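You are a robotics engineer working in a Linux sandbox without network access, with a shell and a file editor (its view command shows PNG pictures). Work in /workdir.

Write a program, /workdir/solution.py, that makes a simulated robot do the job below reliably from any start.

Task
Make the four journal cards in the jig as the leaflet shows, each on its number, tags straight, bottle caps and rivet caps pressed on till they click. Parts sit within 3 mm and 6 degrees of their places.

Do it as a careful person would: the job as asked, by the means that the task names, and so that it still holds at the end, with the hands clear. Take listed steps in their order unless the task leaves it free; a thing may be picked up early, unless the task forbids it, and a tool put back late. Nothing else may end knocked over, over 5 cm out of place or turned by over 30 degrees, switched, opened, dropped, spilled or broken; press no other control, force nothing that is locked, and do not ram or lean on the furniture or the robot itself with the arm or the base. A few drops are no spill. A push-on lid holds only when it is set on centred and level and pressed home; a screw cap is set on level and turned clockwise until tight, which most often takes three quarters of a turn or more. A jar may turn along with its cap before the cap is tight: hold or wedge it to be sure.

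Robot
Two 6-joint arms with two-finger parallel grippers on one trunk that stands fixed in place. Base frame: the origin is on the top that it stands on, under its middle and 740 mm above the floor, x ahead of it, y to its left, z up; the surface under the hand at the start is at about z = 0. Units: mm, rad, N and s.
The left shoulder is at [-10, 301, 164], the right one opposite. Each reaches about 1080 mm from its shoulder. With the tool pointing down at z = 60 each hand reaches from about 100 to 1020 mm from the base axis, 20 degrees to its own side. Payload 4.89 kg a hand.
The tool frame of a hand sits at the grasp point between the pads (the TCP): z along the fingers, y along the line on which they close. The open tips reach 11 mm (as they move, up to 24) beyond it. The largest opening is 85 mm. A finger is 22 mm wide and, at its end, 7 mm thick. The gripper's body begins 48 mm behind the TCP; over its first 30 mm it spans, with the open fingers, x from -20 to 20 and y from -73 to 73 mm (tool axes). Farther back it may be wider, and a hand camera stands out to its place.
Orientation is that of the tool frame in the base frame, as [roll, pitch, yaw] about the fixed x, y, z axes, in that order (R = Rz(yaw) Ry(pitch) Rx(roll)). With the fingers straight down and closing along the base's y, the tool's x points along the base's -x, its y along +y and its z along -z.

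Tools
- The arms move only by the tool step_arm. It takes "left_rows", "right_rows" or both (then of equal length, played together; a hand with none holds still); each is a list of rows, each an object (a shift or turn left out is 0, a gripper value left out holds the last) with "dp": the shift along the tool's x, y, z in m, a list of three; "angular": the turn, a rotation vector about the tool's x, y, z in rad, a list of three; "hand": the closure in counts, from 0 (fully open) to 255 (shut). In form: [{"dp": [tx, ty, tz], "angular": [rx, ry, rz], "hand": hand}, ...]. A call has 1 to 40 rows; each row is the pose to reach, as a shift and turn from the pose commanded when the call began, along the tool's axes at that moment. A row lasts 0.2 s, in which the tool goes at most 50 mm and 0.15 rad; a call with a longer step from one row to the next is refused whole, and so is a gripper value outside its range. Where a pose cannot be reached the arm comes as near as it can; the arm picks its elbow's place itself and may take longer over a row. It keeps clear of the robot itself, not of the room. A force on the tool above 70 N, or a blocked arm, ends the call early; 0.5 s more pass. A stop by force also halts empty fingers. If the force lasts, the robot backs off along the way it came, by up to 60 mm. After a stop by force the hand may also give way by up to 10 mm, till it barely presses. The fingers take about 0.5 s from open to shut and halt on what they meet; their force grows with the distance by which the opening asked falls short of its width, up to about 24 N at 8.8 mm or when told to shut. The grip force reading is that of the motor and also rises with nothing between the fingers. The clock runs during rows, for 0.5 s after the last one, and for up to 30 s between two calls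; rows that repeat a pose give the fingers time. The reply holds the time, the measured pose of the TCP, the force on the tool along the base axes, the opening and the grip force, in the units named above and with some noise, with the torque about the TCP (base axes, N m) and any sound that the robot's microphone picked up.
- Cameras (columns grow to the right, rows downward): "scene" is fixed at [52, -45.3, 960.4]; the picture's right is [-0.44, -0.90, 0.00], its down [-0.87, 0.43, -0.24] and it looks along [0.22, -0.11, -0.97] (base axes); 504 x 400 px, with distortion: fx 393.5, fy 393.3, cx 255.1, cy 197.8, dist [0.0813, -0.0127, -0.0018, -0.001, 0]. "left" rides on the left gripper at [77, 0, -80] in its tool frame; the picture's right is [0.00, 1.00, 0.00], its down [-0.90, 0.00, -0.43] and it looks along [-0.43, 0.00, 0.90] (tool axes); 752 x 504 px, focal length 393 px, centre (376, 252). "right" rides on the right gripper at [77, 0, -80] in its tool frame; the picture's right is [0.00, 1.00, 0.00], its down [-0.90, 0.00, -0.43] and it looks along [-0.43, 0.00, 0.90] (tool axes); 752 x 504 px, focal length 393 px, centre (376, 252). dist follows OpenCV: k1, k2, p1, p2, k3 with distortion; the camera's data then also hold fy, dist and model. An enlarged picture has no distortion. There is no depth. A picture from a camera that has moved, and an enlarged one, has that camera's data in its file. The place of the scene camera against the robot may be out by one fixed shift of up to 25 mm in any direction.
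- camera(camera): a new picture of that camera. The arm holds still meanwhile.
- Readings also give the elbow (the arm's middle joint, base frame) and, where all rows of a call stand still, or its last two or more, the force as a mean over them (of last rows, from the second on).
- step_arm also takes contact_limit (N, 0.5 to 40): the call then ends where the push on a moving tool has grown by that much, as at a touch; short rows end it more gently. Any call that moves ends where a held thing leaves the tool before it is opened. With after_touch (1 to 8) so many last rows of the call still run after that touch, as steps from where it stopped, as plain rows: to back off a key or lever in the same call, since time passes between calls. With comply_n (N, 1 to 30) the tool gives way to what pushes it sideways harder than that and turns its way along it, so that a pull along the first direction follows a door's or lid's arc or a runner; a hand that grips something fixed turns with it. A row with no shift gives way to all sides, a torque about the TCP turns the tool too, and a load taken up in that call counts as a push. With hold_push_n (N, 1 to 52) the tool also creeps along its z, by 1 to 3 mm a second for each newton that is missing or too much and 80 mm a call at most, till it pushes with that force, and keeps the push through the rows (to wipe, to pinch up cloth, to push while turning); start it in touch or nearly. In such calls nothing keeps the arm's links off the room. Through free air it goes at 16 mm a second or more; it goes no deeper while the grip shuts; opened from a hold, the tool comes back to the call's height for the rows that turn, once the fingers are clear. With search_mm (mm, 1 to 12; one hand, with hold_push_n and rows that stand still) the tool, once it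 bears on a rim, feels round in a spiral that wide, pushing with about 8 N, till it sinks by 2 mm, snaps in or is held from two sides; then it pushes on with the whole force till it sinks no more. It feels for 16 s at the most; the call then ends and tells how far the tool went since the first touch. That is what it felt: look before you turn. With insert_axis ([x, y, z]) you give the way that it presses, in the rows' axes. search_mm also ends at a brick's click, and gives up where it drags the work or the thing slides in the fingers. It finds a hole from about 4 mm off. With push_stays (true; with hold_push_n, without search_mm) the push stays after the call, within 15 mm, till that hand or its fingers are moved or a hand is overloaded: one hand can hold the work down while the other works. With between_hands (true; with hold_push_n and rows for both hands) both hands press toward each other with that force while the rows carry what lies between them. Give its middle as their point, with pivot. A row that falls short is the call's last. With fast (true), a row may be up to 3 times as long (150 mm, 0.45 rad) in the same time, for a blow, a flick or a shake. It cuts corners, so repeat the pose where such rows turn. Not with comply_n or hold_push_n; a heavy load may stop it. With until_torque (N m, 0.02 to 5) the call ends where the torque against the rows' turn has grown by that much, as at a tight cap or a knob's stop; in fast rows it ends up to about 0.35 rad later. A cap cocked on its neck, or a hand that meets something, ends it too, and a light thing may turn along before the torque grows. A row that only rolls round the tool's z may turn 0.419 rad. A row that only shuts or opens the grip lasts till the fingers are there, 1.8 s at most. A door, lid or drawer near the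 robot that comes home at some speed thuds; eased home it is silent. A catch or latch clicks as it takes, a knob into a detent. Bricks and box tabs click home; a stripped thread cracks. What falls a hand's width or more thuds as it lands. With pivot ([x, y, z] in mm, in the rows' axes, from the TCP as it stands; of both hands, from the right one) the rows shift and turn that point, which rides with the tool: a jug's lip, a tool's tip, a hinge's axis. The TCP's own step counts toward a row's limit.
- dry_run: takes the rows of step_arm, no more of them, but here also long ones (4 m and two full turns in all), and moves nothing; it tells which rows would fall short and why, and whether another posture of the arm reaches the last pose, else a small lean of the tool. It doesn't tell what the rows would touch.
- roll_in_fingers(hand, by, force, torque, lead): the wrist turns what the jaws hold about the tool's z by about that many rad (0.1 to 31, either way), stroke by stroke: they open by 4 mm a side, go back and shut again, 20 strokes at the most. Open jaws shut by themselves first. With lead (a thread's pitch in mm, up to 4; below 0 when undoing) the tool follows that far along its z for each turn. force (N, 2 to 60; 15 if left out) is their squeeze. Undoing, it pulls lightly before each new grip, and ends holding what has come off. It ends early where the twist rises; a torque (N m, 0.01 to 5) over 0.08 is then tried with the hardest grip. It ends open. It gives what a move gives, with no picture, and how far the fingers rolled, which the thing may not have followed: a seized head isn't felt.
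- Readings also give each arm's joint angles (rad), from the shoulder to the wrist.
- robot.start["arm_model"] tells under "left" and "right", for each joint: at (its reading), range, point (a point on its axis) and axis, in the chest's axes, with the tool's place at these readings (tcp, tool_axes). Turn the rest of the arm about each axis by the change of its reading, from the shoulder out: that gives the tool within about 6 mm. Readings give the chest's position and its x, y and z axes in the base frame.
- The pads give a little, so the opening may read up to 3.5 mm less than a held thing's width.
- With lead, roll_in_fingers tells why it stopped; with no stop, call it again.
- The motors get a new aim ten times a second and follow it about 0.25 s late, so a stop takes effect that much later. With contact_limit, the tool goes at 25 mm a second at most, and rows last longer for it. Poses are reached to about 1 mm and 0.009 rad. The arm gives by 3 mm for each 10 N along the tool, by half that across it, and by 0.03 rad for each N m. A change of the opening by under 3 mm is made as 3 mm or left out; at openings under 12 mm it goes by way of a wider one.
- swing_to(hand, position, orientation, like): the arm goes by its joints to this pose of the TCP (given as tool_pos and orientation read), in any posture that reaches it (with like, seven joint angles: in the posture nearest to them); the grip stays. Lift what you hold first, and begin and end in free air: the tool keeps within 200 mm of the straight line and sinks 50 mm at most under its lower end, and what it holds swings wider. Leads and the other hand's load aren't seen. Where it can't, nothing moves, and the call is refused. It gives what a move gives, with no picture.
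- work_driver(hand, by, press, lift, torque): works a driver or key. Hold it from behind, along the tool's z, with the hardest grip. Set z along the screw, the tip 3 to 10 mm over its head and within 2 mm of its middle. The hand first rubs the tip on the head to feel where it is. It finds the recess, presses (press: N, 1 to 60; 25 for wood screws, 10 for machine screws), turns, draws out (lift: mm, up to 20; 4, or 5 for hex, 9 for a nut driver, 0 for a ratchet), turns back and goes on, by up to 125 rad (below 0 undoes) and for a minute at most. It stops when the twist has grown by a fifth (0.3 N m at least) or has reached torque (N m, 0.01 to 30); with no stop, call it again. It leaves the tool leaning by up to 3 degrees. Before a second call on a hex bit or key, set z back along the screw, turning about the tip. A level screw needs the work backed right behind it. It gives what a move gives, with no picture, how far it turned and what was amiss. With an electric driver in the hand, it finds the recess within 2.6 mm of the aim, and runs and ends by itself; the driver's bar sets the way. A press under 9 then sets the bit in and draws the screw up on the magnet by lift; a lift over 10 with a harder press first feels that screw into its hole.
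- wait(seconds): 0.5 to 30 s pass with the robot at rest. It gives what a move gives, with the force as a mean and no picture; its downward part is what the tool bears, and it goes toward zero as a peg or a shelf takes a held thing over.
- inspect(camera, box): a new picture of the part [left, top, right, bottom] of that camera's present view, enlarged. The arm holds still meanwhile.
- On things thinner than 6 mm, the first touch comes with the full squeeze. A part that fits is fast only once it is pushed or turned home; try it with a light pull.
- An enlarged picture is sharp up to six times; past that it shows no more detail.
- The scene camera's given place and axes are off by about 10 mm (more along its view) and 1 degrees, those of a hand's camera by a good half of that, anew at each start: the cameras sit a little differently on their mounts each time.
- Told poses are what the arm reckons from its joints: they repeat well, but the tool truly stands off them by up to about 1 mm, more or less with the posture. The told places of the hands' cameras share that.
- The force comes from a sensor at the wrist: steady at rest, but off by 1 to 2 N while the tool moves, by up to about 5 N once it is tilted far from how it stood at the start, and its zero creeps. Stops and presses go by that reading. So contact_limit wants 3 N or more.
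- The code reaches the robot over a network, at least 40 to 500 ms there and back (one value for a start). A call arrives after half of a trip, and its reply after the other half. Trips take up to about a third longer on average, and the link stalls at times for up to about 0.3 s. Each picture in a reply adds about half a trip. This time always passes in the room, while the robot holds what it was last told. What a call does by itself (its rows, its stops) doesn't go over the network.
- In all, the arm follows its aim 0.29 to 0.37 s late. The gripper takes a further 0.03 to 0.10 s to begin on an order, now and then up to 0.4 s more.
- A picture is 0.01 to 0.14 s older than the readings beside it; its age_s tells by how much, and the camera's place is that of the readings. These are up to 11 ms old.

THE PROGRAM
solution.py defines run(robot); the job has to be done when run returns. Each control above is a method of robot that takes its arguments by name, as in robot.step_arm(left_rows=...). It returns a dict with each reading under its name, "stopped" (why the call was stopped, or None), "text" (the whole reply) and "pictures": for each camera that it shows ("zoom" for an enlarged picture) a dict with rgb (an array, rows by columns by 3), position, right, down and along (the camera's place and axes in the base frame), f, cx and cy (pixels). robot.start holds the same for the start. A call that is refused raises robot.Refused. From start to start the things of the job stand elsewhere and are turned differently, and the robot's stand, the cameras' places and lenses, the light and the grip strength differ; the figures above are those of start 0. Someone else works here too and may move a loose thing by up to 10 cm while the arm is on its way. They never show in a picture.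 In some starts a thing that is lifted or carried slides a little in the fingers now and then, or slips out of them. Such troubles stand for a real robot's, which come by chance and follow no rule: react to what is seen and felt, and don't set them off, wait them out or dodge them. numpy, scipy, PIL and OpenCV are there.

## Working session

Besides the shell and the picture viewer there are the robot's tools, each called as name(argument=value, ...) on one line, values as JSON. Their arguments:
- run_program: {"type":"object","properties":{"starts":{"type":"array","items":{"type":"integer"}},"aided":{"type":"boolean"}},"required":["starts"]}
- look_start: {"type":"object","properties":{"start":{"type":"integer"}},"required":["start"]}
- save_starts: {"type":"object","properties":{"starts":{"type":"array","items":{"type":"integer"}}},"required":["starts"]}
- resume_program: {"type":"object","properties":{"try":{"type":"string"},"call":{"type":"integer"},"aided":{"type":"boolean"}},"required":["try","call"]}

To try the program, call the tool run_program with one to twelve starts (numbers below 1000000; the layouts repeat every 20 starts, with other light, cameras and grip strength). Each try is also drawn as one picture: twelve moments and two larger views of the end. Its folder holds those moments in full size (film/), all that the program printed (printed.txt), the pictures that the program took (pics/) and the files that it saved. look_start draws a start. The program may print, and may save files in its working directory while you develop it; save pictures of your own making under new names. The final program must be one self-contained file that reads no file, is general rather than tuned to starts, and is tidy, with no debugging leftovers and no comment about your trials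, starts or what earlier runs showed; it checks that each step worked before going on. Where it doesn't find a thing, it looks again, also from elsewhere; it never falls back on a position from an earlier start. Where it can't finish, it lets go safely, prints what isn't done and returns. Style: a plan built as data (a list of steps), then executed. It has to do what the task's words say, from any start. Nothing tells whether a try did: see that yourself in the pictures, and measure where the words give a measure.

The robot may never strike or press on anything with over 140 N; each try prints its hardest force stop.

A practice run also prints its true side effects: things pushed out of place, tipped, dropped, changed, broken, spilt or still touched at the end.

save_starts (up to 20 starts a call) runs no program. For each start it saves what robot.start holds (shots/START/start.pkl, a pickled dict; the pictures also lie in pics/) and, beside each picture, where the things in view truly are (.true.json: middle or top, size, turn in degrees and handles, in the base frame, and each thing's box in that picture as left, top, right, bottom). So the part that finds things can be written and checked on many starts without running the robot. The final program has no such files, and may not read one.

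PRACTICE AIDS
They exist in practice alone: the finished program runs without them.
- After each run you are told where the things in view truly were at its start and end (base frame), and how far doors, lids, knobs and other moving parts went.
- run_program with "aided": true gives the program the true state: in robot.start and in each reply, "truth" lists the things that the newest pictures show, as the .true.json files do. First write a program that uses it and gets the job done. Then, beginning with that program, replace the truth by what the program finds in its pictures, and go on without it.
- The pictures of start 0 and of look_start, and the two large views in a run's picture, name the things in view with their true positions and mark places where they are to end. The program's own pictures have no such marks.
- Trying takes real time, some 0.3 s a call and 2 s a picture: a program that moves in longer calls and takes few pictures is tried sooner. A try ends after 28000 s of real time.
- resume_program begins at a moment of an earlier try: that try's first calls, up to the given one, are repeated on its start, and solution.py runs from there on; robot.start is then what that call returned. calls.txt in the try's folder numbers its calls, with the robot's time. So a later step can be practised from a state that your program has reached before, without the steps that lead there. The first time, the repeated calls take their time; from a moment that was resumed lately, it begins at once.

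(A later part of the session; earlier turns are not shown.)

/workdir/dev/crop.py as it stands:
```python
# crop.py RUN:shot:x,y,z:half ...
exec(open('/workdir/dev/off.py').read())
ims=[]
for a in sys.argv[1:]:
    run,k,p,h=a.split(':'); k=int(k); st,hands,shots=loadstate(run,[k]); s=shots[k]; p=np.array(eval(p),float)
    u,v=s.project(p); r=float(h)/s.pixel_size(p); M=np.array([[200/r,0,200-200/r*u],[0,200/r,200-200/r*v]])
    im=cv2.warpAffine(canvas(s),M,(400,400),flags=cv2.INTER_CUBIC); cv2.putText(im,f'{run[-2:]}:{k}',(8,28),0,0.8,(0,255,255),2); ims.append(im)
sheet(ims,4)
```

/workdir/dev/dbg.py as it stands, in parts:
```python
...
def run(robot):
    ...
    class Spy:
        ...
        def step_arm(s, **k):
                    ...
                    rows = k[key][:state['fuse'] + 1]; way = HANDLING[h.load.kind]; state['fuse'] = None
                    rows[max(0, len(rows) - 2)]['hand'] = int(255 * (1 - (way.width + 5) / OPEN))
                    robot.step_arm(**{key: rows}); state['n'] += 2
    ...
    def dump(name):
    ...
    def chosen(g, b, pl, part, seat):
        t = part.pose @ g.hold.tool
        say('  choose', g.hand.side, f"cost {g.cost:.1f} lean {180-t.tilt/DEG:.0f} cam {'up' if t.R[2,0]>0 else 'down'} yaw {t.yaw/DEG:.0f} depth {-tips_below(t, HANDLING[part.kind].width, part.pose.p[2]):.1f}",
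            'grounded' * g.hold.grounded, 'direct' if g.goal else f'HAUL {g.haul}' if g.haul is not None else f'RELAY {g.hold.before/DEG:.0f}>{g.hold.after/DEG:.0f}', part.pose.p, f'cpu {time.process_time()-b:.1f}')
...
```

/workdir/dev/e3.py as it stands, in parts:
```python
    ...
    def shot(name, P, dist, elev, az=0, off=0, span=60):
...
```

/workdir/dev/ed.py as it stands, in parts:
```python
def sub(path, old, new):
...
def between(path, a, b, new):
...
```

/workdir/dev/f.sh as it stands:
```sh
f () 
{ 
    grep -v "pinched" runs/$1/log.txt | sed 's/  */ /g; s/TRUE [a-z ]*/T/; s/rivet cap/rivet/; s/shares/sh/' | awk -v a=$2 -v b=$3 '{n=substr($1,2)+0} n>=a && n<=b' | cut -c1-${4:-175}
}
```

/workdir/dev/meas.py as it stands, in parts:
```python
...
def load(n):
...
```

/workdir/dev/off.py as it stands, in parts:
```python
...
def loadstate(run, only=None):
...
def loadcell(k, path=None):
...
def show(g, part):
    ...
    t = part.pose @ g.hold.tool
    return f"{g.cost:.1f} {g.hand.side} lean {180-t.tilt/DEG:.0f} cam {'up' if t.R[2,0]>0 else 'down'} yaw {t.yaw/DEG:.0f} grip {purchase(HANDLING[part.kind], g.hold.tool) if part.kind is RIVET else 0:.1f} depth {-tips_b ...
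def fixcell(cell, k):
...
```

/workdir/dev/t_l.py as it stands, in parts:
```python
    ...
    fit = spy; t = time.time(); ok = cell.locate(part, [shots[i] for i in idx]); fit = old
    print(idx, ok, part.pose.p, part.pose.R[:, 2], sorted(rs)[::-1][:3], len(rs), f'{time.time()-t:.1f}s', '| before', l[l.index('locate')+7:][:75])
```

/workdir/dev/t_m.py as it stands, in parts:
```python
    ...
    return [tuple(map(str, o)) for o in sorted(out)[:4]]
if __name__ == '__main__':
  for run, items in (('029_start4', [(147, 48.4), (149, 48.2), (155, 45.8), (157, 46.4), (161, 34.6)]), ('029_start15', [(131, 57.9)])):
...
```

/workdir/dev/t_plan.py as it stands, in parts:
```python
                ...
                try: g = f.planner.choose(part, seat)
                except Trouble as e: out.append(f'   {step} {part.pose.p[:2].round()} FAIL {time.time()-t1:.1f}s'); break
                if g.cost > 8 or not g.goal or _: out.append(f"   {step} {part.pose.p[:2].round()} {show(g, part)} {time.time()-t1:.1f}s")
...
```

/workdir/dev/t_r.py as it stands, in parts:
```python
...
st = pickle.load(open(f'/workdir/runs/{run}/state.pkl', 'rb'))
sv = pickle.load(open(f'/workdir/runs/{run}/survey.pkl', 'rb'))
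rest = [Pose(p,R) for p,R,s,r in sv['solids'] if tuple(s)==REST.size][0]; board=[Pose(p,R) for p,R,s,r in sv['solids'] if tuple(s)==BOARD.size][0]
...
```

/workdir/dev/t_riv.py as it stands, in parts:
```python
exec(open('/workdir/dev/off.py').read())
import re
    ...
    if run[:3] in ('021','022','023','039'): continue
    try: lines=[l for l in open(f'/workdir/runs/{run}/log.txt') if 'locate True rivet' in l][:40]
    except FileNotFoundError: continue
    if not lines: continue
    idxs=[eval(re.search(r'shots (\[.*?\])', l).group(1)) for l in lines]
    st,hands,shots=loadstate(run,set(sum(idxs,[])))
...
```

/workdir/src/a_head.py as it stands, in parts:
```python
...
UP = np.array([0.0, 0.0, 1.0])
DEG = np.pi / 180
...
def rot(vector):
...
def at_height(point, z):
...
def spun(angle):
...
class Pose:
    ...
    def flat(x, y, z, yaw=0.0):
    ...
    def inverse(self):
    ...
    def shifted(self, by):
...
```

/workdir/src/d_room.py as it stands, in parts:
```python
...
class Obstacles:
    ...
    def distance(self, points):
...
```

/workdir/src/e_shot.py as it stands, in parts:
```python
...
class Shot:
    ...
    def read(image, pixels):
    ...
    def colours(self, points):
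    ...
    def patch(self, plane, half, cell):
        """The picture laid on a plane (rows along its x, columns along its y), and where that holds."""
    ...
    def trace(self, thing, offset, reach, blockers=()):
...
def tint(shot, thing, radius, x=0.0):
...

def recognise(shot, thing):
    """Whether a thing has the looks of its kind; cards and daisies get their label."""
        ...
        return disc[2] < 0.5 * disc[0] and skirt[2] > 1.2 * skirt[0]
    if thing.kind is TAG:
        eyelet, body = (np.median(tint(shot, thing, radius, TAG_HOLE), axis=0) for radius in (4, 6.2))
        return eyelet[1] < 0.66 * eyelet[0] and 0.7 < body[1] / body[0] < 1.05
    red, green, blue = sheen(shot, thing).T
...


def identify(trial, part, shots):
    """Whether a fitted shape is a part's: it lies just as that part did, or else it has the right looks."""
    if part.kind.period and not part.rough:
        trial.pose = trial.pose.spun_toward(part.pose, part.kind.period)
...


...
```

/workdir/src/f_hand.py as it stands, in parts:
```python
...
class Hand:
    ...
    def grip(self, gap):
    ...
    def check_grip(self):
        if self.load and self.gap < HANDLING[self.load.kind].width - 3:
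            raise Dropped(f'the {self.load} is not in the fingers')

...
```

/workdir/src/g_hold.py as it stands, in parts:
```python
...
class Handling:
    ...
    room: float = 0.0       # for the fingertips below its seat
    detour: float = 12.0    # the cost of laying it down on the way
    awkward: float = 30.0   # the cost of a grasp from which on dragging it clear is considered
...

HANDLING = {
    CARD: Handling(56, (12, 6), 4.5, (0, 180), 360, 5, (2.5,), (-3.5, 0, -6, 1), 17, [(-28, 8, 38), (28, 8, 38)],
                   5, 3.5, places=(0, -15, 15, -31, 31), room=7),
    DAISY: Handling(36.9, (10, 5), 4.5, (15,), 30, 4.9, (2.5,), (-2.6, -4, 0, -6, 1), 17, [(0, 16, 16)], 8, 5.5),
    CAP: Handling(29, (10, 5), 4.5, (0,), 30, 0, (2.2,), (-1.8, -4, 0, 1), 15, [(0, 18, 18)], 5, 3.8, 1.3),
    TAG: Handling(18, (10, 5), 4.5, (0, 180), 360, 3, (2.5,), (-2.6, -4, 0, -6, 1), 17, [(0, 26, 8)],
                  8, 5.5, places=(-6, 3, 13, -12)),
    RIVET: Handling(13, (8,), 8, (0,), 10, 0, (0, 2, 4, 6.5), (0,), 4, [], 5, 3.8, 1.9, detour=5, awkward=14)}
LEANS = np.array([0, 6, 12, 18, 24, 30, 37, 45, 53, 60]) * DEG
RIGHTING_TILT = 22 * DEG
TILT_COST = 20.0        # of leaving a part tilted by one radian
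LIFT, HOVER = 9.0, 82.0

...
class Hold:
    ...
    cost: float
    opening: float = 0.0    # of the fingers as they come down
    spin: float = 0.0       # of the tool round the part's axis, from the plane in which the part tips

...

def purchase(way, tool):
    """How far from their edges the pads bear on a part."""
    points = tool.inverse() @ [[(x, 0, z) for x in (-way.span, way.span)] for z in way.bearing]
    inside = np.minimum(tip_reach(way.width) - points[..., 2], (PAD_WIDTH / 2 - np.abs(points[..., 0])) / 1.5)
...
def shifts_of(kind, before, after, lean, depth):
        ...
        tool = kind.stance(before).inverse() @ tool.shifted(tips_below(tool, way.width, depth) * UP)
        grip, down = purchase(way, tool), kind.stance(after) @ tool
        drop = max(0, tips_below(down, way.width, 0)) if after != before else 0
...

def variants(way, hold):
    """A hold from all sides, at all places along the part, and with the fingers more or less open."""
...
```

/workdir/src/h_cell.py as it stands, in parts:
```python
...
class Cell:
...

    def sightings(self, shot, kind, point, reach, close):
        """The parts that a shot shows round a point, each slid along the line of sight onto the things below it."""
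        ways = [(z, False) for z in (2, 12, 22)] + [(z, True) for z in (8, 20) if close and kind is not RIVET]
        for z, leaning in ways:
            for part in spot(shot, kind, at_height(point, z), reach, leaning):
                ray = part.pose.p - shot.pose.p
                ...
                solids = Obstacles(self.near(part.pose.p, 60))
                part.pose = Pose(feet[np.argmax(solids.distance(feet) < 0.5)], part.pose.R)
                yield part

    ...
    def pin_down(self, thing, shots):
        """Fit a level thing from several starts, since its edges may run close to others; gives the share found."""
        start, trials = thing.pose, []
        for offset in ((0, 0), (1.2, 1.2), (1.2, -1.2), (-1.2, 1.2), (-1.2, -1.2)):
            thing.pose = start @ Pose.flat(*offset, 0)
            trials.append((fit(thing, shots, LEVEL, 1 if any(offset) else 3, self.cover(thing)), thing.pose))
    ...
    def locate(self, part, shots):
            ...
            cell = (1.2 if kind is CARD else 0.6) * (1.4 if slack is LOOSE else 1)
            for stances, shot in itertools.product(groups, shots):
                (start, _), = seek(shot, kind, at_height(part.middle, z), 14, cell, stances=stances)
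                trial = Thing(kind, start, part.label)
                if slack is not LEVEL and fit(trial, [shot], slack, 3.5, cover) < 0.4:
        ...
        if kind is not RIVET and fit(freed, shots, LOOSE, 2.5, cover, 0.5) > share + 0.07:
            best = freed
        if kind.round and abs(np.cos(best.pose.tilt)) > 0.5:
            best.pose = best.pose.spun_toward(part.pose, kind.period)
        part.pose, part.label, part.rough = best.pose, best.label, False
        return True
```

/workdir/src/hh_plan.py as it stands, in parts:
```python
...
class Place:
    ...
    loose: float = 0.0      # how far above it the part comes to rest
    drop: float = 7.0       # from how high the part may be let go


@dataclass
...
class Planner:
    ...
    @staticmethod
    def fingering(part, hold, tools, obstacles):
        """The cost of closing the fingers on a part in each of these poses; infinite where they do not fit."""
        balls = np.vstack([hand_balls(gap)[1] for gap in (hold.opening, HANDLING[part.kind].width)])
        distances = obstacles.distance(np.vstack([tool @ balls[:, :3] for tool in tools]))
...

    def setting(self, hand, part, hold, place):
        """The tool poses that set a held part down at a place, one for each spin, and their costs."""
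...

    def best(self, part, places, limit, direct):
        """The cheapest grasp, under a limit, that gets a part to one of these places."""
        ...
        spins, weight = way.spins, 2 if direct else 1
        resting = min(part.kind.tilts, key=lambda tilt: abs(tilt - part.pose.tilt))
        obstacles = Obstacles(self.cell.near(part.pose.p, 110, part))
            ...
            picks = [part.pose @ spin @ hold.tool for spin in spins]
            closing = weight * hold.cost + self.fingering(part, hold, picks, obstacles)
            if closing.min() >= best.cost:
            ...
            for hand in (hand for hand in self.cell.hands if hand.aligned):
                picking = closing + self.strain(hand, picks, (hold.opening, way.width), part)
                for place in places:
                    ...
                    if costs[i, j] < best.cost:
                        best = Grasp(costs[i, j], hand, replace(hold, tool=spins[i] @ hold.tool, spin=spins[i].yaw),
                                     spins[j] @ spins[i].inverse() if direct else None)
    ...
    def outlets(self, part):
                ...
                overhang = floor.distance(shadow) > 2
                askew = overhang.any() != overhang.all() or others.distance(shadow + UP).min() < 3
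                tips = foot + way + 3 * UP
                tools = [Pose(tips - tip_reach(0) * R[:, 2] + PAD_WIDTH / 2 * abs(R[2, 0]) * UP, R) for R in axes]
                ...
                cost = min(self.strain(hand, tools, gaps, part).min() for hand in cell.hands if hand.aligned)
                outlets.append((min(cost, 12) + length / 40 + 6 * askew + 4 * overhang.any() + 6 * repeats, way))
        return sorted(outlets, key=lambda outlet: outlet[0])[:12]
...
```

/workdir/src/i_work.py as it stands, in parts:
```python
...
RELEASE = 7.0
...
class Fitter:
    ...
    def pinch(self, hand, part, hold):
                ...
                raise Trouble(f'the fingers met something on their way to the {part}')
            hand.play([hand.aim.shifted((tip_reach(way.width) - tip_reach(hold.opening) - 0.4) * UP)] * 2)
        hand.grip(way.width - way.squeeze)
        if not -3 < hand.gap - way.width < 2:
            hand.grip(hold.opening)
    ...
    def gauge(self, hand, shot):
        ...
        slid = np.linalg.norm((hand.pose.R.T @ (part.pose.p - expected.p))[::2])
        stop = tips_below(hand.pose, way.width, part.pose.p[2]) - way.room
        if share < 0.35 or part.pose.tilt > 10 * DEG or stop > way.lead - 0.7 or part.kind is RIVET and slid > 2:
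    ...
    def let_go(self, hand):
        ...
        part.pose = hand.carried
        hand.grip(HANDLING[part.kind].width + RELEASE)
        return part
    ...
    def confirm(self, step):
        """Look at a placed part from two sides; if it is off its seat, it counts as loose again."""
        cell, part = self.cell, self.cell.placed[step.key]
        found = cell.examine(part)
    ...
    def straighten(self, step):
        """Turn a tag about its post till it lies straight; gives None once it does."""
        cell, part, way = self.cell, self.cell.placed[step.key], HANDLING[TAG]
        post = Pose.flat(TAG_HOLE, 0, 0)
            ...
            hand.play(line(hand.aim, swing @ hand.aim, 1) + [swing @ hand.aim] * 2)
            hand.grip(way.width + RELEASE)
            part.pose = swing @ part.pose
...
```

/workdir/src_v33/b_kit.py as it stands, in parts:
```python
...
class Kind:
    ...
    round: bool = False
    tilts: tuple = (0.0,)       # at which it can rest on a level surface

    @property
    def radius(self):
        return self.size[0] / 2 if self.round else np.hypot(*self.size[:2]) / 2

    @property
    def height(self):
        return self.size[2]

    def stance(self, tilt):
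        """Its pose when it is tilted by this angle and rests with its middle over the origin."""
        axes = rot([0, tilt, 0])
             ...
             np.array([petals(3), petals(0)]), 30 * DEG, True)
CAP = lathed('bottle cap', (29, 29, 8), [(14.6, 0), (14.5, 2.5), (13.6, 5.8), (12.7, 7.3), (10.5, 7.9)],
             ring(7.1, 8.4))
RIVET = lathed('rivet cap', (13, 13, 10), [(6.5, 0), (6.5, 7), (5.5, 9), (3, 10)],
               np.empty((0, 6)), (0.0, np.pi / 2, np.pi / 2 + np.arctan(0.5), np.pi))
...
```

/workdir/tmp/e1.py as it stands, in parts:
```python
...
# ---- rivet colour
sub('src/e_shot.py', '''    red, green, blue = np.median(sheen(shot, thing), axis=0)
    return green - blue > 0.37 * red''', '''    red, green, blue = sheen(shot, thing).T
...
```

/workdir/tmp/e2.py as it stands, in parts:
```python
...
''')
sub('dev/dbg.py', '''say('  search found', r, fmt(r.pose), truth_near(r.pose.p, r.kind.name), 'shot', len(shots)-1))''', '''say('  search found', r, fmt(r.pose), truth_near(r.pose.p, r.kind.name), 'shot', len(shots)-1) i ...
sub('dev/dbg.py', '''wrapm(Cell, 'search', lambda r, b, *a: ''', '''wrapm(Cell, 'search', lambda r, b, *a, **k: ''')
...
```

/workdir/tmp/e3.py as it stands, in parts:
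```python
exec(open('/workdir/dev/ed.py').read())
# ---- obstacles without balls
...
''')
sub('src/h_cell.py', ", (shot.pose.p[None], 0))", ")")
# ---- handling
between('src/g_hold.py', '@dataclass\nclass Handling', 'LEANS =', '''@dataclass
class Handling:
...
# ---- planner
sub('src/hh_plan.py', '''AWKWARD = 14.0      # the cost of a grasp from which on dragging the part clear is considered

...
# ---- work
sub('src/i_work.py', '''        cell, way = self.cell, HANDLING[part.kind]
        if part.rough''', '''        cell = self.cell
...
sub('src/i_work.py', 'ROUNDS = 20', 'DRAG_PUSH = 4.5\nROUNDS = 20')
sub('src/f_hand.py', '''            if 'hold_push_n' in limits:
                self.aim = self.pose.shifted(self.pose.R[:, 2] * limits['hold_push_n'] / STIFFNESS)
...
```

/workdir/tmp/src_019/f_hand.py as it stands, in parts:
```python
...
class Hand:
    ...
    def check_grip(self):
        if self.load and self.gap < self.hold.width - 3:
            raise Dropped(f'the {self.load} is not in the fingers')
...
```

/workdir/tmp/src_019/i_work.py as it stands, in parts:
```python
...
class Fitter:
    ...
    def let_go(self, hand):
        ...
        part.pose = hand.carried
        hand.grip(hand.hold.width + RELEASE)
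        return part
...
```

View /workdir/tmp/a.png

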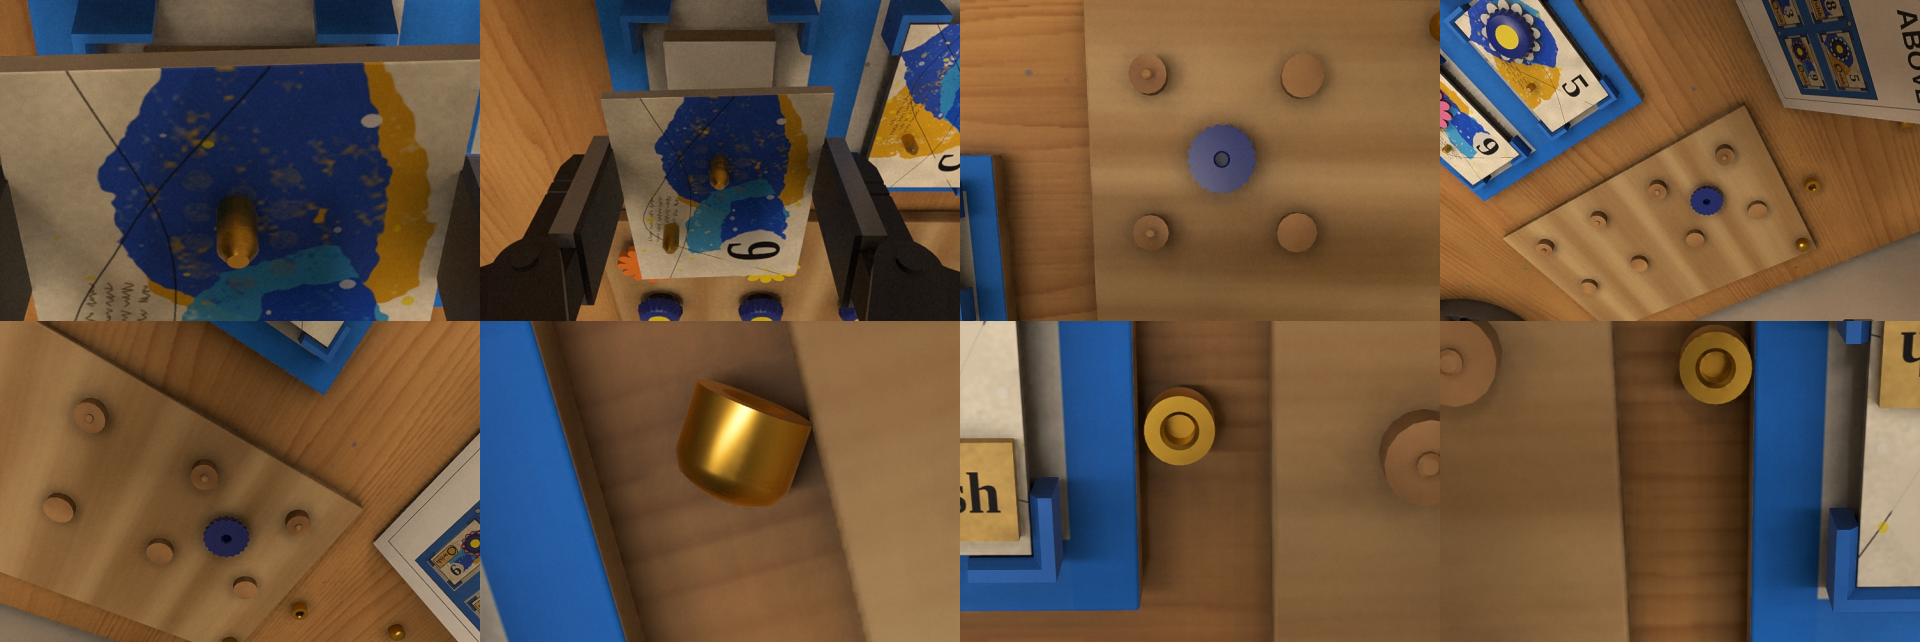

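```bash
cd /workdir && . dev/f.sh; f 034_start3 214 252 150 | grep "locate" | cut -c1-150; f 034_start15 430 467 190 | grep "locate\|choose"| cut -c1-190;  f 034_start16 378 425 190 | grep "locate"| cut -c1-190 | head -4; f 034_start15 467 500 190 | grep "locate" | head -3
```

```text
[218 402s] locate True daisy orange [ 248.05 -336.04 17. ] yaw -89.9 tilt 0.0 was [ 248.95 -334.83 17. ] sh [0.93, 0.93, 0.93] 3 shots [66, 67] T[248.
[231 432s] locate True daisy orange [ 225.52 -228.3 0. ] yaw -80.0 tilt 0.0 was [ 225.29 -227.95 0. ] sh [0.88, 0.88, 0.87] 3 shots [69, 70] T[225.0, 
[235 436s] locate True daisy orange [ 225.15 -228.06 0. ] yaw -80.0 tilt 0.0 was [ 225.52 -228.3 0. ] sh [0.94, 0.92, 0.92] 3 shots [71, 72] T[225.0, 
[430 680s] choose right cost -0.4 lean 0 cam down yaw -91 depth -2.6 direct [469.09 143.14 17. ] cpu 0.0
[434 685s] locate True tag [467.76 143.21 17. ] yaw -91.0 tilt 0.0 was [469.09 143.14 17. ] sh [0.93, 0.92, 0.92] 3 shots [113, 114] T[468.0, 143.0, 19.0] yaw -91.0 tilt 0
[447 705s] locate True tag [365.55 51.11 13.82] yaw -78.7 tilt 12.9 was [366.58 50.51 9. ] sh [0.98, 0.98, 0.98] 47 shots [116, 117] T[366.0, 51.0, 15.0] yaw -79.0 tilt 167
[447 705s] choose right cost 2.9 lean 13 cam up yaw 101 depth -3.7 direct [365.55 51.11 13.82] cpu 0.1
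[451 716s] locate True tag [365.7 51.15 14.15] yaw -78.7 tilt 13.2 was [365.55 51.11 13.82] sh [0.99, 0.99, 0.99] 47 shots [118, 119] T[366.0, 51.0, 15.0] yaw -79.0 tilt 167
[382 763s] locate True tag [417.24 57.22 17. ] yaw -93.0 tilt 0.0 was [417.17 57.45 17. ] sh [0.95, 0.94, 0.94] 3 shots [98, 99] T[417.0, 56.0, 19.0] yaw -93.0 tilt 0
[395 789s] locate True card 8 [ 381.26 -103.99 20. ] yaw -90.0 tilt 0.0 was [ 381.51 -103.56 20. ] sh [0.87, 0.87, 0.87] 3 shots [101, 102] T[381.0, -105.0, 26.0] yaw -90.0 tilt 0
[401 798s] locate True tag [ 337.36 -147.77 12. ] yaw 102.3 tilt 0.0 was [ 337.63 -148.9 12. ] sh [0.91, 0.91, 0.87] 3 shots [104, 105] T[338.0, -149.0, 14.0] yaw 102.0 tilt 180
[407 816s] locate True tag [467.5 54.17 17. ] yaw -93.0 tilt 0.0 was [467.26 54.81 17. ] sh [0.91, 0.91, 0.91] 3 shots [106, 107] T[467.0, 54.0, 19.0] yaw -93.0 tilt 0
[481 790s] locate True tag [ 374.06 -160.29 21.03] yaw -137.2 tilt 23.7 was [ 374.94 -158.92 12. ] sh [0.96, 0.95, 0.89] 50 shots [128, 129] T[375.0, -160.0, 21.0] yaw -137.0 tilt 24
[485 806s] locate True tag [ 374.16 -160.32 21.13] yaw -137.2 tilt 23.5 was [ 374.06 -160.29 21.03] sh [0.88, 0.87, 0.82] 51 shots [130, 131] T[375.0, -160.0, 21.0] yaw -137.0 tilt 24
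[489 823s] locate True tag [ 374.16 -160.38 20.87] yaw -137.3 tilt 23.6 was [ 374.16 -160.32 21.13] sh [0.89, 0.89, 0.87] 90 shots [132, 133] T[375.0, -160.0, 21.0] yaw -137.0 tilt 24
```

```bash
cd /workdir && python dev/crop.py 034_start3:67:248,-336,19:25 034_start3:72:225,-228,2:25 034_start3:69:225,-228,2:25 034_start15:114:468,143,19:25 034_start15:119:366,51,15:25 034_start16:104:337,-148,14:50 034_start15:128:374,-160,21:50 034_start19:92:424,-368,13:22
```

```text
(no output)
```

View /workdir/tmp/a.png

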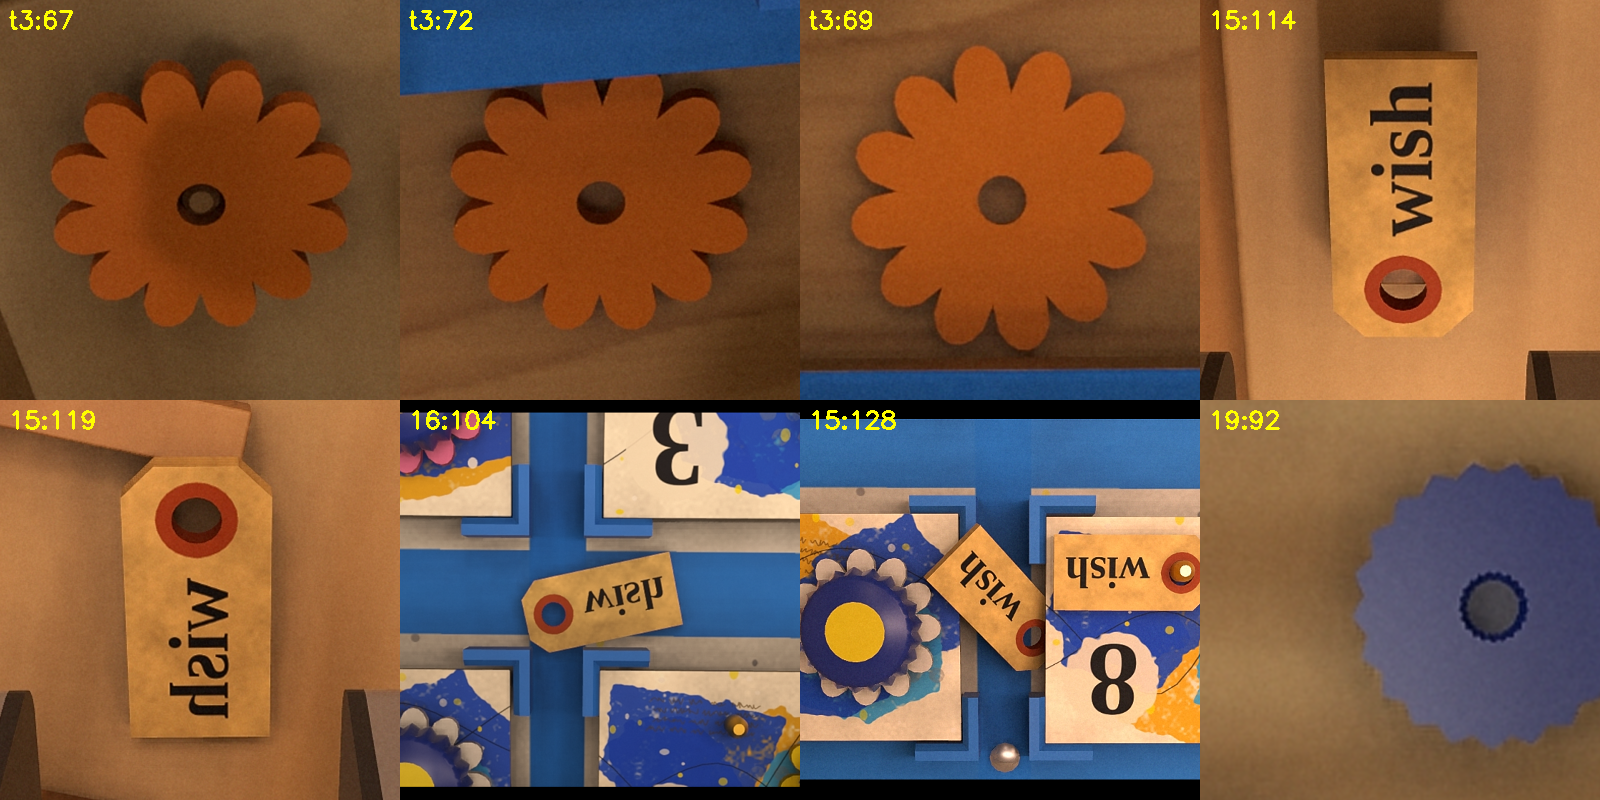

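```bash
cd /workdir && cat > dev/t_ink.py <<'EOF'
exec(open('/workdir/dev/off.py').read())
import re
P=[]
for run in ('034_start15','034_start16','034_start10','034_start3','034_start12'):
    lines=[l for l in open(f'/workdir/runs/{run}/log.txt') if 'locate True tag' in l]
    idxs=[eval(re.search(r'shots (\[.*?\])', l).group(1)) for l in lines]
    st,hands,shots=loadstate(run,set(sum(idxs,[])))
    for l,idx in zip(lines,idxs):
        p=np.array(re.search(r'tag \[(.*?)\]', l).group(1).split(), float)
        c=[f for f in st['fits'] if f[0]=='tag' and f[1]==idx and np.linalg.norm(f[3]-p)<0.02]
        if not c: continue
        pose=Pose(c[-1][3],c[-1][4])
        for i in idx:
            im,free=shots[i].patch(pose@Pose.flat(0,0,3),(19,9),0.25); P.append((run,i,float(l.split('tilt')[-1]),im[...,1]/np.percentile(im[...,1],70),free.mean()))
pickle.dump(P,open('/workdir/tmp/ink.pkl','wb'))
T=np.mean([p[3] for p in P if p[2]<30],axis=0)
cv2.imwrite('/workdir/tmp/a.png',cv2.resize(np.hstack([np.clip(T*200,0,255).T[::-1],np.clip(128+150*(T-T[:,::-1]),0,255).T[::-1]]).astype(np.uint8),None,fx=4,fy=4))
print(np.round(T[60:140].mean(0)[::2],2))
for y0,y1 in((1.8,3.3),(2,3)):
  s=[(p[3][60:120,int(36+4*y0):int(36+4*y1)+1].mean()-p[3][60:120,int(36-4*y1):int(36-4*y0)+1].mean(),p[2]) for p in P]
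  print(np.round(sorted(a for a,t in s if t<90),2)[[0,1,2,3,4,10,-1]], np.round(sorted(a for a,t in s if t>90),2)[[0,-3,-2,-1]])
EOF
python dev/t_ink.py
```

```text
[0.83 0.94 0.97 0.97 0.98 0.98 0.99 0.99 0.99 0.99 0.93 0.64 0.65 0.62 0.6  0.56 0.55 0.59 0.62 0.62 0.61 0.89 0.92 0.89 0.88 0.89 0.97 0.97 0.97 0.97 0.97 0.97 0.97 0.97 0.97 0.93 0.7 ]
[0.04 0.08 0.09 0.09 0.11 0.19 0.37] [-0.42 -0.21 -0.2  -0.15]
[0.17 0.18 0.19 0.2  0.2  0.22 0.37] [-0.4  -0.21 -0.21 -0.18]
```

View /workdir/tmp/a.png

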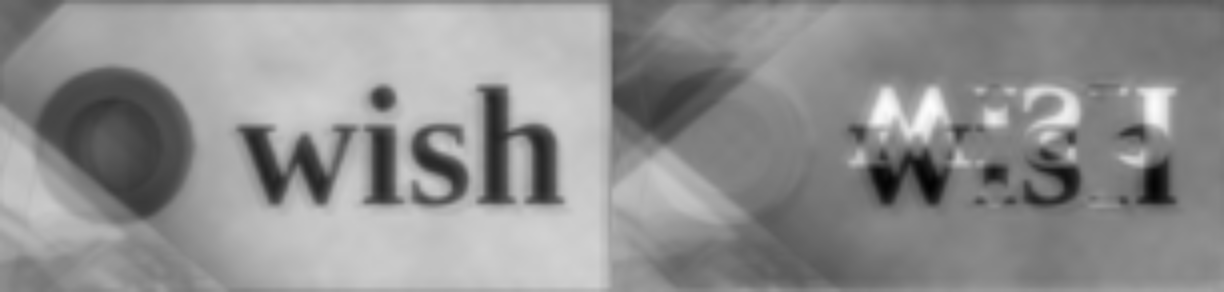

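```bash
cd /workdir && cat > tmp/e4.py <<'EOF'
exec(open('/workdir/dev/ed.py').read())
# ---- kinds
sub('src/b_kit.py', '''    tilts: tuple = (0.0,)       # at which it can rest on a level surface

''', '''    tilts: tuple = (0.0,)   # at which it can rest on a level surface
    back: 'Kind' = None     # how it looks upside down, if it can also rest that way

    @property
    def faces(self):
        return [self, self.back] if self.back else [self]

    @property
    def restings(self):
        return self.tilts + (np.pi,) * bool(self.back)

''')
between('src/b_kit.py', "CAP = lathed(", "RIVET = lathed", '''CAP_PROFILE = [(14.6, 0), (14.5, 2.5), (13.6, 5.8), (12.7, 7.3), (10.5, 7.9)]
CAP = lathed('bottle cap', (29, 29, 8), CAP_PROFILE, ring(7.1, 8.4))
CAP.back = lathed(CAP.name, CAP.size, [(r, 8 - z) for r, z in CAP_PROFILE], np.vstack([ring(14.4, 8), ring(3.5, 8, count=20)]))
TAG.back = replace(TAG)
''')
# ---- looks
sub('src/e_shot.py', '''def recognise(shot, thing):''', '''def mirrored(shot, tag):
    """Whether the word on a tag shows mirrored: its small letters then fill the upper strip, not the lower one."""
    upper, lower = (shot.colours(tag.pose @ [(x, side * y, TAG.height) for x in np.arange(-4, 11, 0.25)
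                                             for y in (2, 2.5, 3)])[:, 1].mean() for side in (1, -1))
    return upper < 0.92 * lower


def recognise(shot, thing):''')
sub('src/e_shot.py', '''    if thing.kind is TAG:
''', '''    if thing.kind is CAP.back:
        red, green, blue = np.vstack([tint(shot, thing, radius) for radius in (5.5, 8, 11)]).T
        return np.mean((blue > 1.3 * green) & (green < 1.6 * red)) > 0.7
    if thing.kind in TAG.faces:
''')
sub('src/e_shot.py', '''        return eyelet[1] < 0.66 * eyelet[0] and 0.7 < body[1] / body[0] < 1.05''',
'''        return (eyelet[1] < 0.66 * eyelet[0] and 0.7 < body[1] / body[0] < 1.05
                and mirrored(shot, thing) == (thing.kind is TAG.back))''')
sub('src/e_shot.py', "if part.kind.period and not part.rough:", "if trial.kind is part.kind and part.kind.period and not part.rough:")
sub('src/h_cell.py', '''        for z, leaning in ways:
            for part in spot(shot, kind, at''', '''        for (z, leaning), face in itertools.product(ways, kind.faces):
            for part in spot(shot, face, at''')
sub('src/h_cell.py', '''                part.pose = Pose(feet[np.argmax(solids.distance(feet) < 0.5)], part.pose.R)
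                yield part''', '''                yield replace(part, kind=kind, pose=Pose(feet[np.argmax(solids.distance(feet) < 0.5)], part.pose.R))''')
sub('src/h_cell.py', '''            for stances, shot in itertools.product(groups, shots):
                (start, _), = seek(shot, kind, at_height(part.middle, z), 14, cell, stances=stances)
                trial = Thing(kind, start, part.label)''', '''            for face, stances, shot in itertools.product(kind.faces, groups, shots):
                (start, _), = seek(shot, face, at_height(part.middle, z), 14, cell, stances=stances)
                trial = Thing(face, start, part.label)''')
sub('src/h_cell.py', '''            best = freed
''', '''            best = freed
        if best.kind is kind.back:
            best.pose = best.pose @ Pose(kind.height * UP, rot([np.pi, 0, 0]))
''')
sub('src/h_cell.py', '''        start, trials = thing.pose, []
''', '''        start, trials = thing.pose, []
        shots = [shot for shot in shots[:-1] if len(shot.trace(thing, 0, 1)[0]) > 12] + shots[-1:]
''')
# ---- holds
sub('src/g_hold.py', '''    detour: float''', '''    tipped: tuple = ()      # the tilts at which it is set down on its way back to upright
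    detour: float''')
between('src/g_hold.py', 'HANDLING = {', 'TILT_COST', '''HANDLING = {
    CARD: Handling(56, (12, 6), 4.5, (0, 180), 360, 5, (2.5,), (-3.5, 0, -6, 1), 17, [(-28, 8, 38), (28, 8, 38)],
                   5, 3.5, places=(0, -15, 15, -31, 31), room=7),
    DAISY: Handling(36.9, (10, 5), 4.5, (15,), 30, 4.9, (2.5,), (-2.6, -4, 0, -6, 1), 17, [(0, 16, 16)], 8, 5.5),
    CAP: Handling(29, (10, 5), 4.5, (0,), 30, 0, (2.2,), (-1.8, -4, 0, 1), 15, [(0, 18, 18)],
                  5, 3.8, 1.3, tipped=(66 * DEG,)),
    TAG: Handling(18, (10, 5), 4.5, (0, 180), 360, 3, (0.5, 2.5), (-2.6, -4, 0, -6, 1), 17, [(0, 26, 8)],
                  8, 5.5, places=(-6, 3, 13, -12), tipped=(74 * DEG,)),
    RIVET: Handling(13, (8,), 8, (0,), 10, 0, (0, 2, 4, 6.5), (0,), 4, [],
                    5, 3.8, 1.9, tipped=(np.pi / 2, 22 * DEG), detour=5, awkward=14)}
LEANS = np.array([0, 6, 12, 18, 24, 30, 37, 45, 53, 60]) * DEG
''')
sub('src/g_hold.py', '''    opening: float = 0.0    # of the fingers as they come down
''', '''    width: float = 0.0      # of the part between the pads
    opening: float = 0.0    # of the fingers as they come down
''')
sub('src/g_hold.py', '''def purchase(way, tool):
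    """How far from their edges the pads bear on a part."""
    points = tool.inverse() @ [[(x, 0, z) for x in (-way.span, way.span)] for z in way.bearing]''',
'''def purchase(way, tool, span):
    """How far from their edges the pads bear on a part."""
    points = tool.inverse() @ [[(x, 0, z) for x in (-span, span)] for z in way.bearing]''')
sub('src/g_hold.py', "purchase(way, tool), kind", "purchase(way, tool, way.span * (after == before)), kind")
between('src/g_hold.py', 'def variants(', 'HOLDS =', '''def variants(kind, hold):
    """A hold from all sides, at all places along the part, and with the fingers more or less open."""
    way, tipping = HANDLING[kind], hold.after != hold.before
    grips = [(way.width, place, heading * DEG, 3 * (place != way.places[0]) + abs(place - way.places[0]) / 15)
             for place in way.places for heading in way.headings]
    if kind is TAG and not tipping:
        grips += [(TAG.size[0], 0, heading * DEG, 5) for heading in (90, 270)]
    for (width, place, heading, cost), mirror, play in itertools.product(grips, (0, np.pi), way.plays):
        pads = Pose.flat(0, 0, tip_reach(way.width) - tip_reach(width), mirror)
        yield replace(hold, tool=Pose.flat(place, 0, 0, heading) @ hold.tool @ pads, spin=heading * tipping,
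                      width=width, opening=width + play, cost=hold.cost + cost + 2 * (play < way.plays[0]))


def holds_of(kind):
    """The ways to hold a part, the best first; those that tip it toward upright come before those that do not."""
    way, holds = HANDLING[kind], []
    for before, lean, (rank, depth) in itertools.product(kind.restings, LEANS, enumerate(way.depths)):
        for after in {min(before, tilt) for tilt in (before, *way.tipped)}:
            shifts = shifts_of(kind, before, after, lean, depth)
            if shifts:
                best = min(range(len(shifts)), key=lambda k: shifts[k].cost)
                for hold in shifts[best::-2] if kind is RIVET and not before else [shifts[best]]:
                    holds += variants(kind, replace(hold, cost=hold.cost + 1.2 * rank))
    return sorted(holds, key=lambda hold: hold.cost)


''')
# ---- planner
sub('src/hh_plan.py', '''from how high the part may be let go
''', '''from how high the part may be let go
    onward: dict = field(default_factory=dict)      # the costs of tipping it further from there, by its tilt
''')
sub('src/hh_plan.py', "def fingering(part, hold, tools, obstacles):", "def fingering(hold, tools, obstacles):")
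sub('src/hh_plan.py', "(hold.opening, HANDLING[part.kind].width)", "(hold.opening, hold.width)")
sub('src/hh_plan.py', "self.fingering(part, hold,", "self.fingering(hold,")
sub('src/hh_plan.py', "(hold.opening, way.width), part)", "(hold.opening, hold.width), part)")
sub('src/hh_plan.py', "min(part.kind.tilts, key", "min(part.kind.restings, key")
sub('src/hh_plan.py', "spin=spins[i].yaw)", "spin=hold.spin + spins[i].yaw)")
between('src/hh_plan.py', '''    def setting(self''', '''    def best(''', '''    def onward(self, part, place, tilt):
        """For each spin, the cost of getting at a part that lies tilted at a place, so as to tip it toward upright."""
        if tilt not in place.onward:
            holds = [hold for hold in HOLDS[part.kind] if hold.before == tilt > hold.after and hold.grounded != bool(place.room)]
            poses = [place.pose @ spin @ part.kind.stance(tilt) for spin in HANDLING[part.kind].spins]
            costs = np.min([self.strain(hand, [pose @ hold.tool for pose in poses], (hold.opening,), part)
                            for hold in holds[:4] for hand in self.cell.hands if hand.aligned], axis=0)
            place.onward[tilt] = np.minimum(costs.min() if tilt == np.pi else costs, 15)
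        return place.onward[tilt]

    def setting(self, hand, part, hold, place):
        """The tool poses that set a held part down at a place, one for each spin, and their costs."""
        down = part.kind.stance(hold.after) @ spun(-hold.spin) @ hold.tool
        lift = max(place.loose, tips_below(down, hold.width, -place.room))
        tools = [place.pose @ spin @ down.shifted(lift * UP) for spin in HANDLING[part.kind].spins]
        if lift > place.drop or place.room and 0 < hold.after < np.pi:
            return tools, np.full(len(tools), np.inf)
        costs = place.cost + self.strain(hand, tools, (hold.width + RELEASE,), part)
        return tools, costs + (self.onward(part, place, hold.after) if hold.after >= np.pi / 2 else 0)

''')
sub('src/hh_plan.py', '''                askew = overhang.any() != overhang.all() or others.distance(shadow + UP).min() < 3
''', '''                free = others.distance(shadow + UP).min()
                askew = overhang.any() != overhang.all() or free < 3
''')
sub('src/hh_plan.py', '''                outlets.append((min(cost, 12) + length / 40 + 6 * askew + 4 * overhang.any() + 6 * repeats, way))''',
'''                cost = min(cost, 12) + length / 40 + max(0, 20 - free) / 3
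                outlets.append((cost + 6 * askew + 4 * overhang.any() + 6 * repeats, way))''')
# ---- hand & work
sub('src/f_hand.py', "HANDLING[self.load.kind].width - 3", "self.hold.width - 3")
sub('src/i_work.py', "(tip_reach(way.width) - tip_reach(hold.opening)", "(tip_reach(hold.width) - tip_reach(hold.opening)")
sub('src/i_work.py', "hand.grip(way.width - way.squeeze)", "hand.grip(hold.width - way.squeeze)")
sub('src/i_work.py', "hand.gap - way.width < 2", "hand.gap - hold.width < 2")
sub('src/i_work.py', "tips_below(hand.pose, way.width,", "tips_below(hand.pose, hand.hold.width,")
sub('src/i_work.py', "hand.grip(HANDLING[part.kind].width + RELEASE)", "hand.grip(hand.hold.width + RELEASE)")
sub('src/i_work.py', "hand.grip(way.width + RELEASE)", "hand.grip(grasp.hold.width + RELEASE)")
sub('src/i_work.py', "cell, part, way = self.cell, self.cell.placed[step.key], HANDLING[TAG]", "cell, part = self.cell, self.cell.placed[step.key]")
sub('dev/dbg.py', "int(255 * (1 - (way.width + 5) / OPEN))", "int(255 * (1 - (h.hold.width + 5) / OPEN))")
sub('dev/dbg.py', "(way.width - way.squeeze)", "(h.hold.width - way.squeeze)")
sub('dev/dbg.py', "tips_below(t, HANDLING[part.kind].width, part.pose.p[2]):.1f}\",", "tips_below(t, g.hold.width, part.pose.p[2]):.1f} at {g.hold.tool.p[0]:.0f} open {g.hold.opening:.0f}\",")
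sub('dev/off.py', " grip {purchase(HANDLING[part.kind], g.hold.tool) if part.kind is RIVET else 0:.1f} depth {-tips_below(t, HANDLING[part.kind].width,", " x {g.hold.tool.p[0]:.0f} open {g.hold.opening:.0f} depth {-tips_below(t, g.hold.width,")
EOF
python tmp/e4.py; python - <<'EOF'
t0=__import__('time').time()
exec(open('/workdir/dev/off.py').read())
print(time.time()-t0)
for k in (CAP,TAG):
    seen=set()
    for h in HOLDS[k]:
        if h.before>h.after:
            t=k.stance(h.before)@h.tool; d=k.stance(h.after)@spun(-h.spin)@h.tool
            key=(round(180-t.tilt/DEG),round(180-d.tilt/DEG),round(-tips_below(t,h.width,0),1))
            if key not in seen: seen.add(key); print(k.name,len(HOLDS[k]),key,round(h.cost-TILT_COST*h.after,1),round(purchase(HANDLING[k],h.tool if k is CAP else Pose.flat(6,0,0)@h.tool,0),1), round(-tips_below(d,h.width,0),1))
EOF
```

```text
1.4859771728515625
bottle cap 336 (60, 54, np.float64(-1.8)) 10.0 3.3 -0.1
bottle cap 336 (60, 54, np.float64(-4.0)) 11.1 5.3 -0.1
bottle cap 336 (60, 54, np.float64(-0.0)) 13.4 3.1 -1.7
bottle cap 336 (60, 54, np.float64(1.0)) 16.3 2.5 -2.1
tag 3120 (53, 53, np.float64(-4.0)) 10.0 3.4 9.0
tag 3120 (53, 53, np.float64(-2.6)) 10.1 2.6 8.6
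tag 3120 (60, 46, np.float64(-2.6)) 10.8 2.8 9.3
tag 3120 (60, 46, np.float64(-4.0)) 11.1 3.6 9.7
tag 3120 (53, 53, np.float64(-6.0)) 12.3 4.6 9.5
tag 3120 (60, 46, np.float64(-6.0)) 13.5 4.7 10.2
tag 3120 (53, 53, np.float64(0.0)) 19.4 1.2 6.9
tag 3120 (60, 46, np.float64(-0.0)) 19.9 1.3 8.6
tag 3120 (53, 53, np.float64(1.0)) 26.0 0.6 6.6
tag 3120 (60, 46, np.float64(1.0)) 26.7 0.7 8.3
```

```bash
cd /workdir && cat > dev/t_d.py <<'EOF'
# t_d.py RUN nsteps_done kindname shots x,y,z
exec(open('/workdir/dev/off.py').read())
def scene(run, done):
    k=int(run.split('start')[1]); cell = loadcell(k, f'/workdir/runs/{run}/survey.pkl')
    for p in cell.loose:
        if HANDLING[p.kind].stand: cell.stands.append((p.kind, p.pose))
    f = Fitter(cell)
    for step in PLAN[:done]:
        part = f.find(step); cell.loose.remove(part); part.pose = f.seat(step); cell.placed[step.key] = part
    return cell, f, PLAN[done], f.find(PLAN[done])
def simulate(f, step, part, n=5):
    seat=f.seat(step)
    for _ in range(n):
        t1 = time.time()
        try: g = f.planner.choose(part, seat)
        except Trouble as e: print('   FAIL', e, f'{time.time()-t1:.1f}s'); break
        print(f"   {part.pose.p.round()} t{part.pose.tilt/DEG:.0f} {show(g, part)} {time.time()-t1:.1f}s", flush=True)
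        if g.goal: break
        if g.haul is not None: part.pose = part.pose.shifted(g.haul); continue
        g.hand.load, g.hand.hold = part, g.hold
        tool = f.planner.landing(g.hand, seat); g.hand.load = None
        print(f"      put lean {180-tool.tilt/DEG:.0f} cam {'up' if tool.R[2,0]>0 else 'down'} yaw {tool.yaw/DEG:.0f}")
        P = tool @ g.hold.tool.inverse()
        if g.hold.after < 1.5 and g.hold.before: P = Pose.flat(*P.p[:2], 0, P.yaw)
        part.pose = P
if __name__ == '__main__':
  for a in sys.argv[1:]:
    run, done, idx, p = a.split(':'); idx=eval(idx)
    cell, f, step, part = scene(run, int(done))
    st, hands, shots = loadstate(run, idx); shots=[shots[i] for i in idx]
    part.pose = Pose(np.array(eval(p), float)); part.rough=True
    t=time.time(); print(a, cell.locate(part, shots), part, part.pose.p, part.pose.R[:, 2], f'{time.time()-t:.1f}s')
    cell.loose.remove(part)
    print('   sightings', [(q.pose.p.round().tolist()) for q in cell.sightings(shots[0], part.kind, part.pose.p, 55, True) if cell.is_new(q, shots[0])]); cell.loose.append(part)
    simulate(f, step, part)
EOF
(timeout 550 python dev/t_d.py 034_start19:11:92,94:424,-368,9 034_start15:14:116,117:366,51,12 > tmp/p1.txt 2>&1 &) ; timeout 550 python dev/t_d.py 034_start16:12:104,105:337,-148,12 034_start15:13:128,129:374,-160,20 > tmp/p2.txt 2>&1; sleep 20; cat tmp/p1.txt tmp/p2.txt | cut -c1-200
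```

```text
034_start19:11:92,94:424,-368,9 True bottle cap [ 422.86 -378.28   17.  ] [-0. -0. -1.] 4.5s
   sightings [[423.0, -378.0, 9.0]]
   [ 423. -378.   17.] t180 67.7 left lean 0 cam up yaw 179 x -0 open 39 depth -7.9 RELAY 180>180 1.8s
      put lean 0 cam down yaw 88
   [ 321. -411.   23.] t180 68.5 left lean 0 cam down yaw 148 x -0 open 39 depth -9.7 RELAY 180>180 3.6s
      put lean 0 cam down yaw 88
   [ 254. -410.   23.] t180 67.1 left lean 6 cam down yaw 58 x 1 open 39 depth -9.7 RELAY 180>180 3.4s
      put lean 6 cam down yaw 118
   [ 321. -411.   23.] t180 68.5 left lean 0 cam down yaw 148 x -0 open 39 depth -9.7 RELAY 180>180 3.9s
      put lean 0 cam down yaw 88
   [ 254. -410.   23.] t180 67.1 left lean 6 cam down yaw 58 x 1 open 39 depth -9.7 RELAY 180>180 3.2s
      put lean 6 cam down yaw 118
034_start15:14:116,117:366,51,12 True tag [365.65  50.45  16.75] [-0.04  0.22 -0.97] 14.9s
   sightings [[366.0, 50.0, 9.0], [352.0, 60.0, 9.0], [366.0, 50.0, 9.0], [366.0, 49.0, 9.0], [366.0, 50.0, 9.0], [366.0, 51.0, 9.0]]
   [366.  50.  17.] t167 47.4 right lean 47 cam up yaw -79 x -21 open 28 depth -4.2 RELAY 180>74 3.5s
      put lean 46 cam down yaw 90
   [170. -36.   0.] t0 7.6 right lean 0 cam down yaw -90 x -6 open 28 depth -0.0 direct 0.1s
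034_start16:12:104,105:337,-148,12 True tag [ 337.36 -147.78   15.  ] [ 0.  0. -1.] 0.7s
   sightings [[338.0, -149.0, 12.0], [338.0, -148.0, 12.0], [338.0, -147.0, 12.0], [338.0, -148.0, 12.0], [338.0, -148.0, 12.0]]
   FAIL neither hand can get at the tag 4.4s
034_start15:13:128,129:374,-160,20 True tag [ 374.09 -160.24   20.95] [0.24 0.32 0.92] 13.8s
   sightings [[376.0, -160.0, 12.0], [376.0, -159.0, 12.0], [376.0, -159.0, 12.0], [375.0, -160.0, 12.0], [375.0, -159.0, 12.0]]
   FAIL neither hand can get at the tag 2.8s
```

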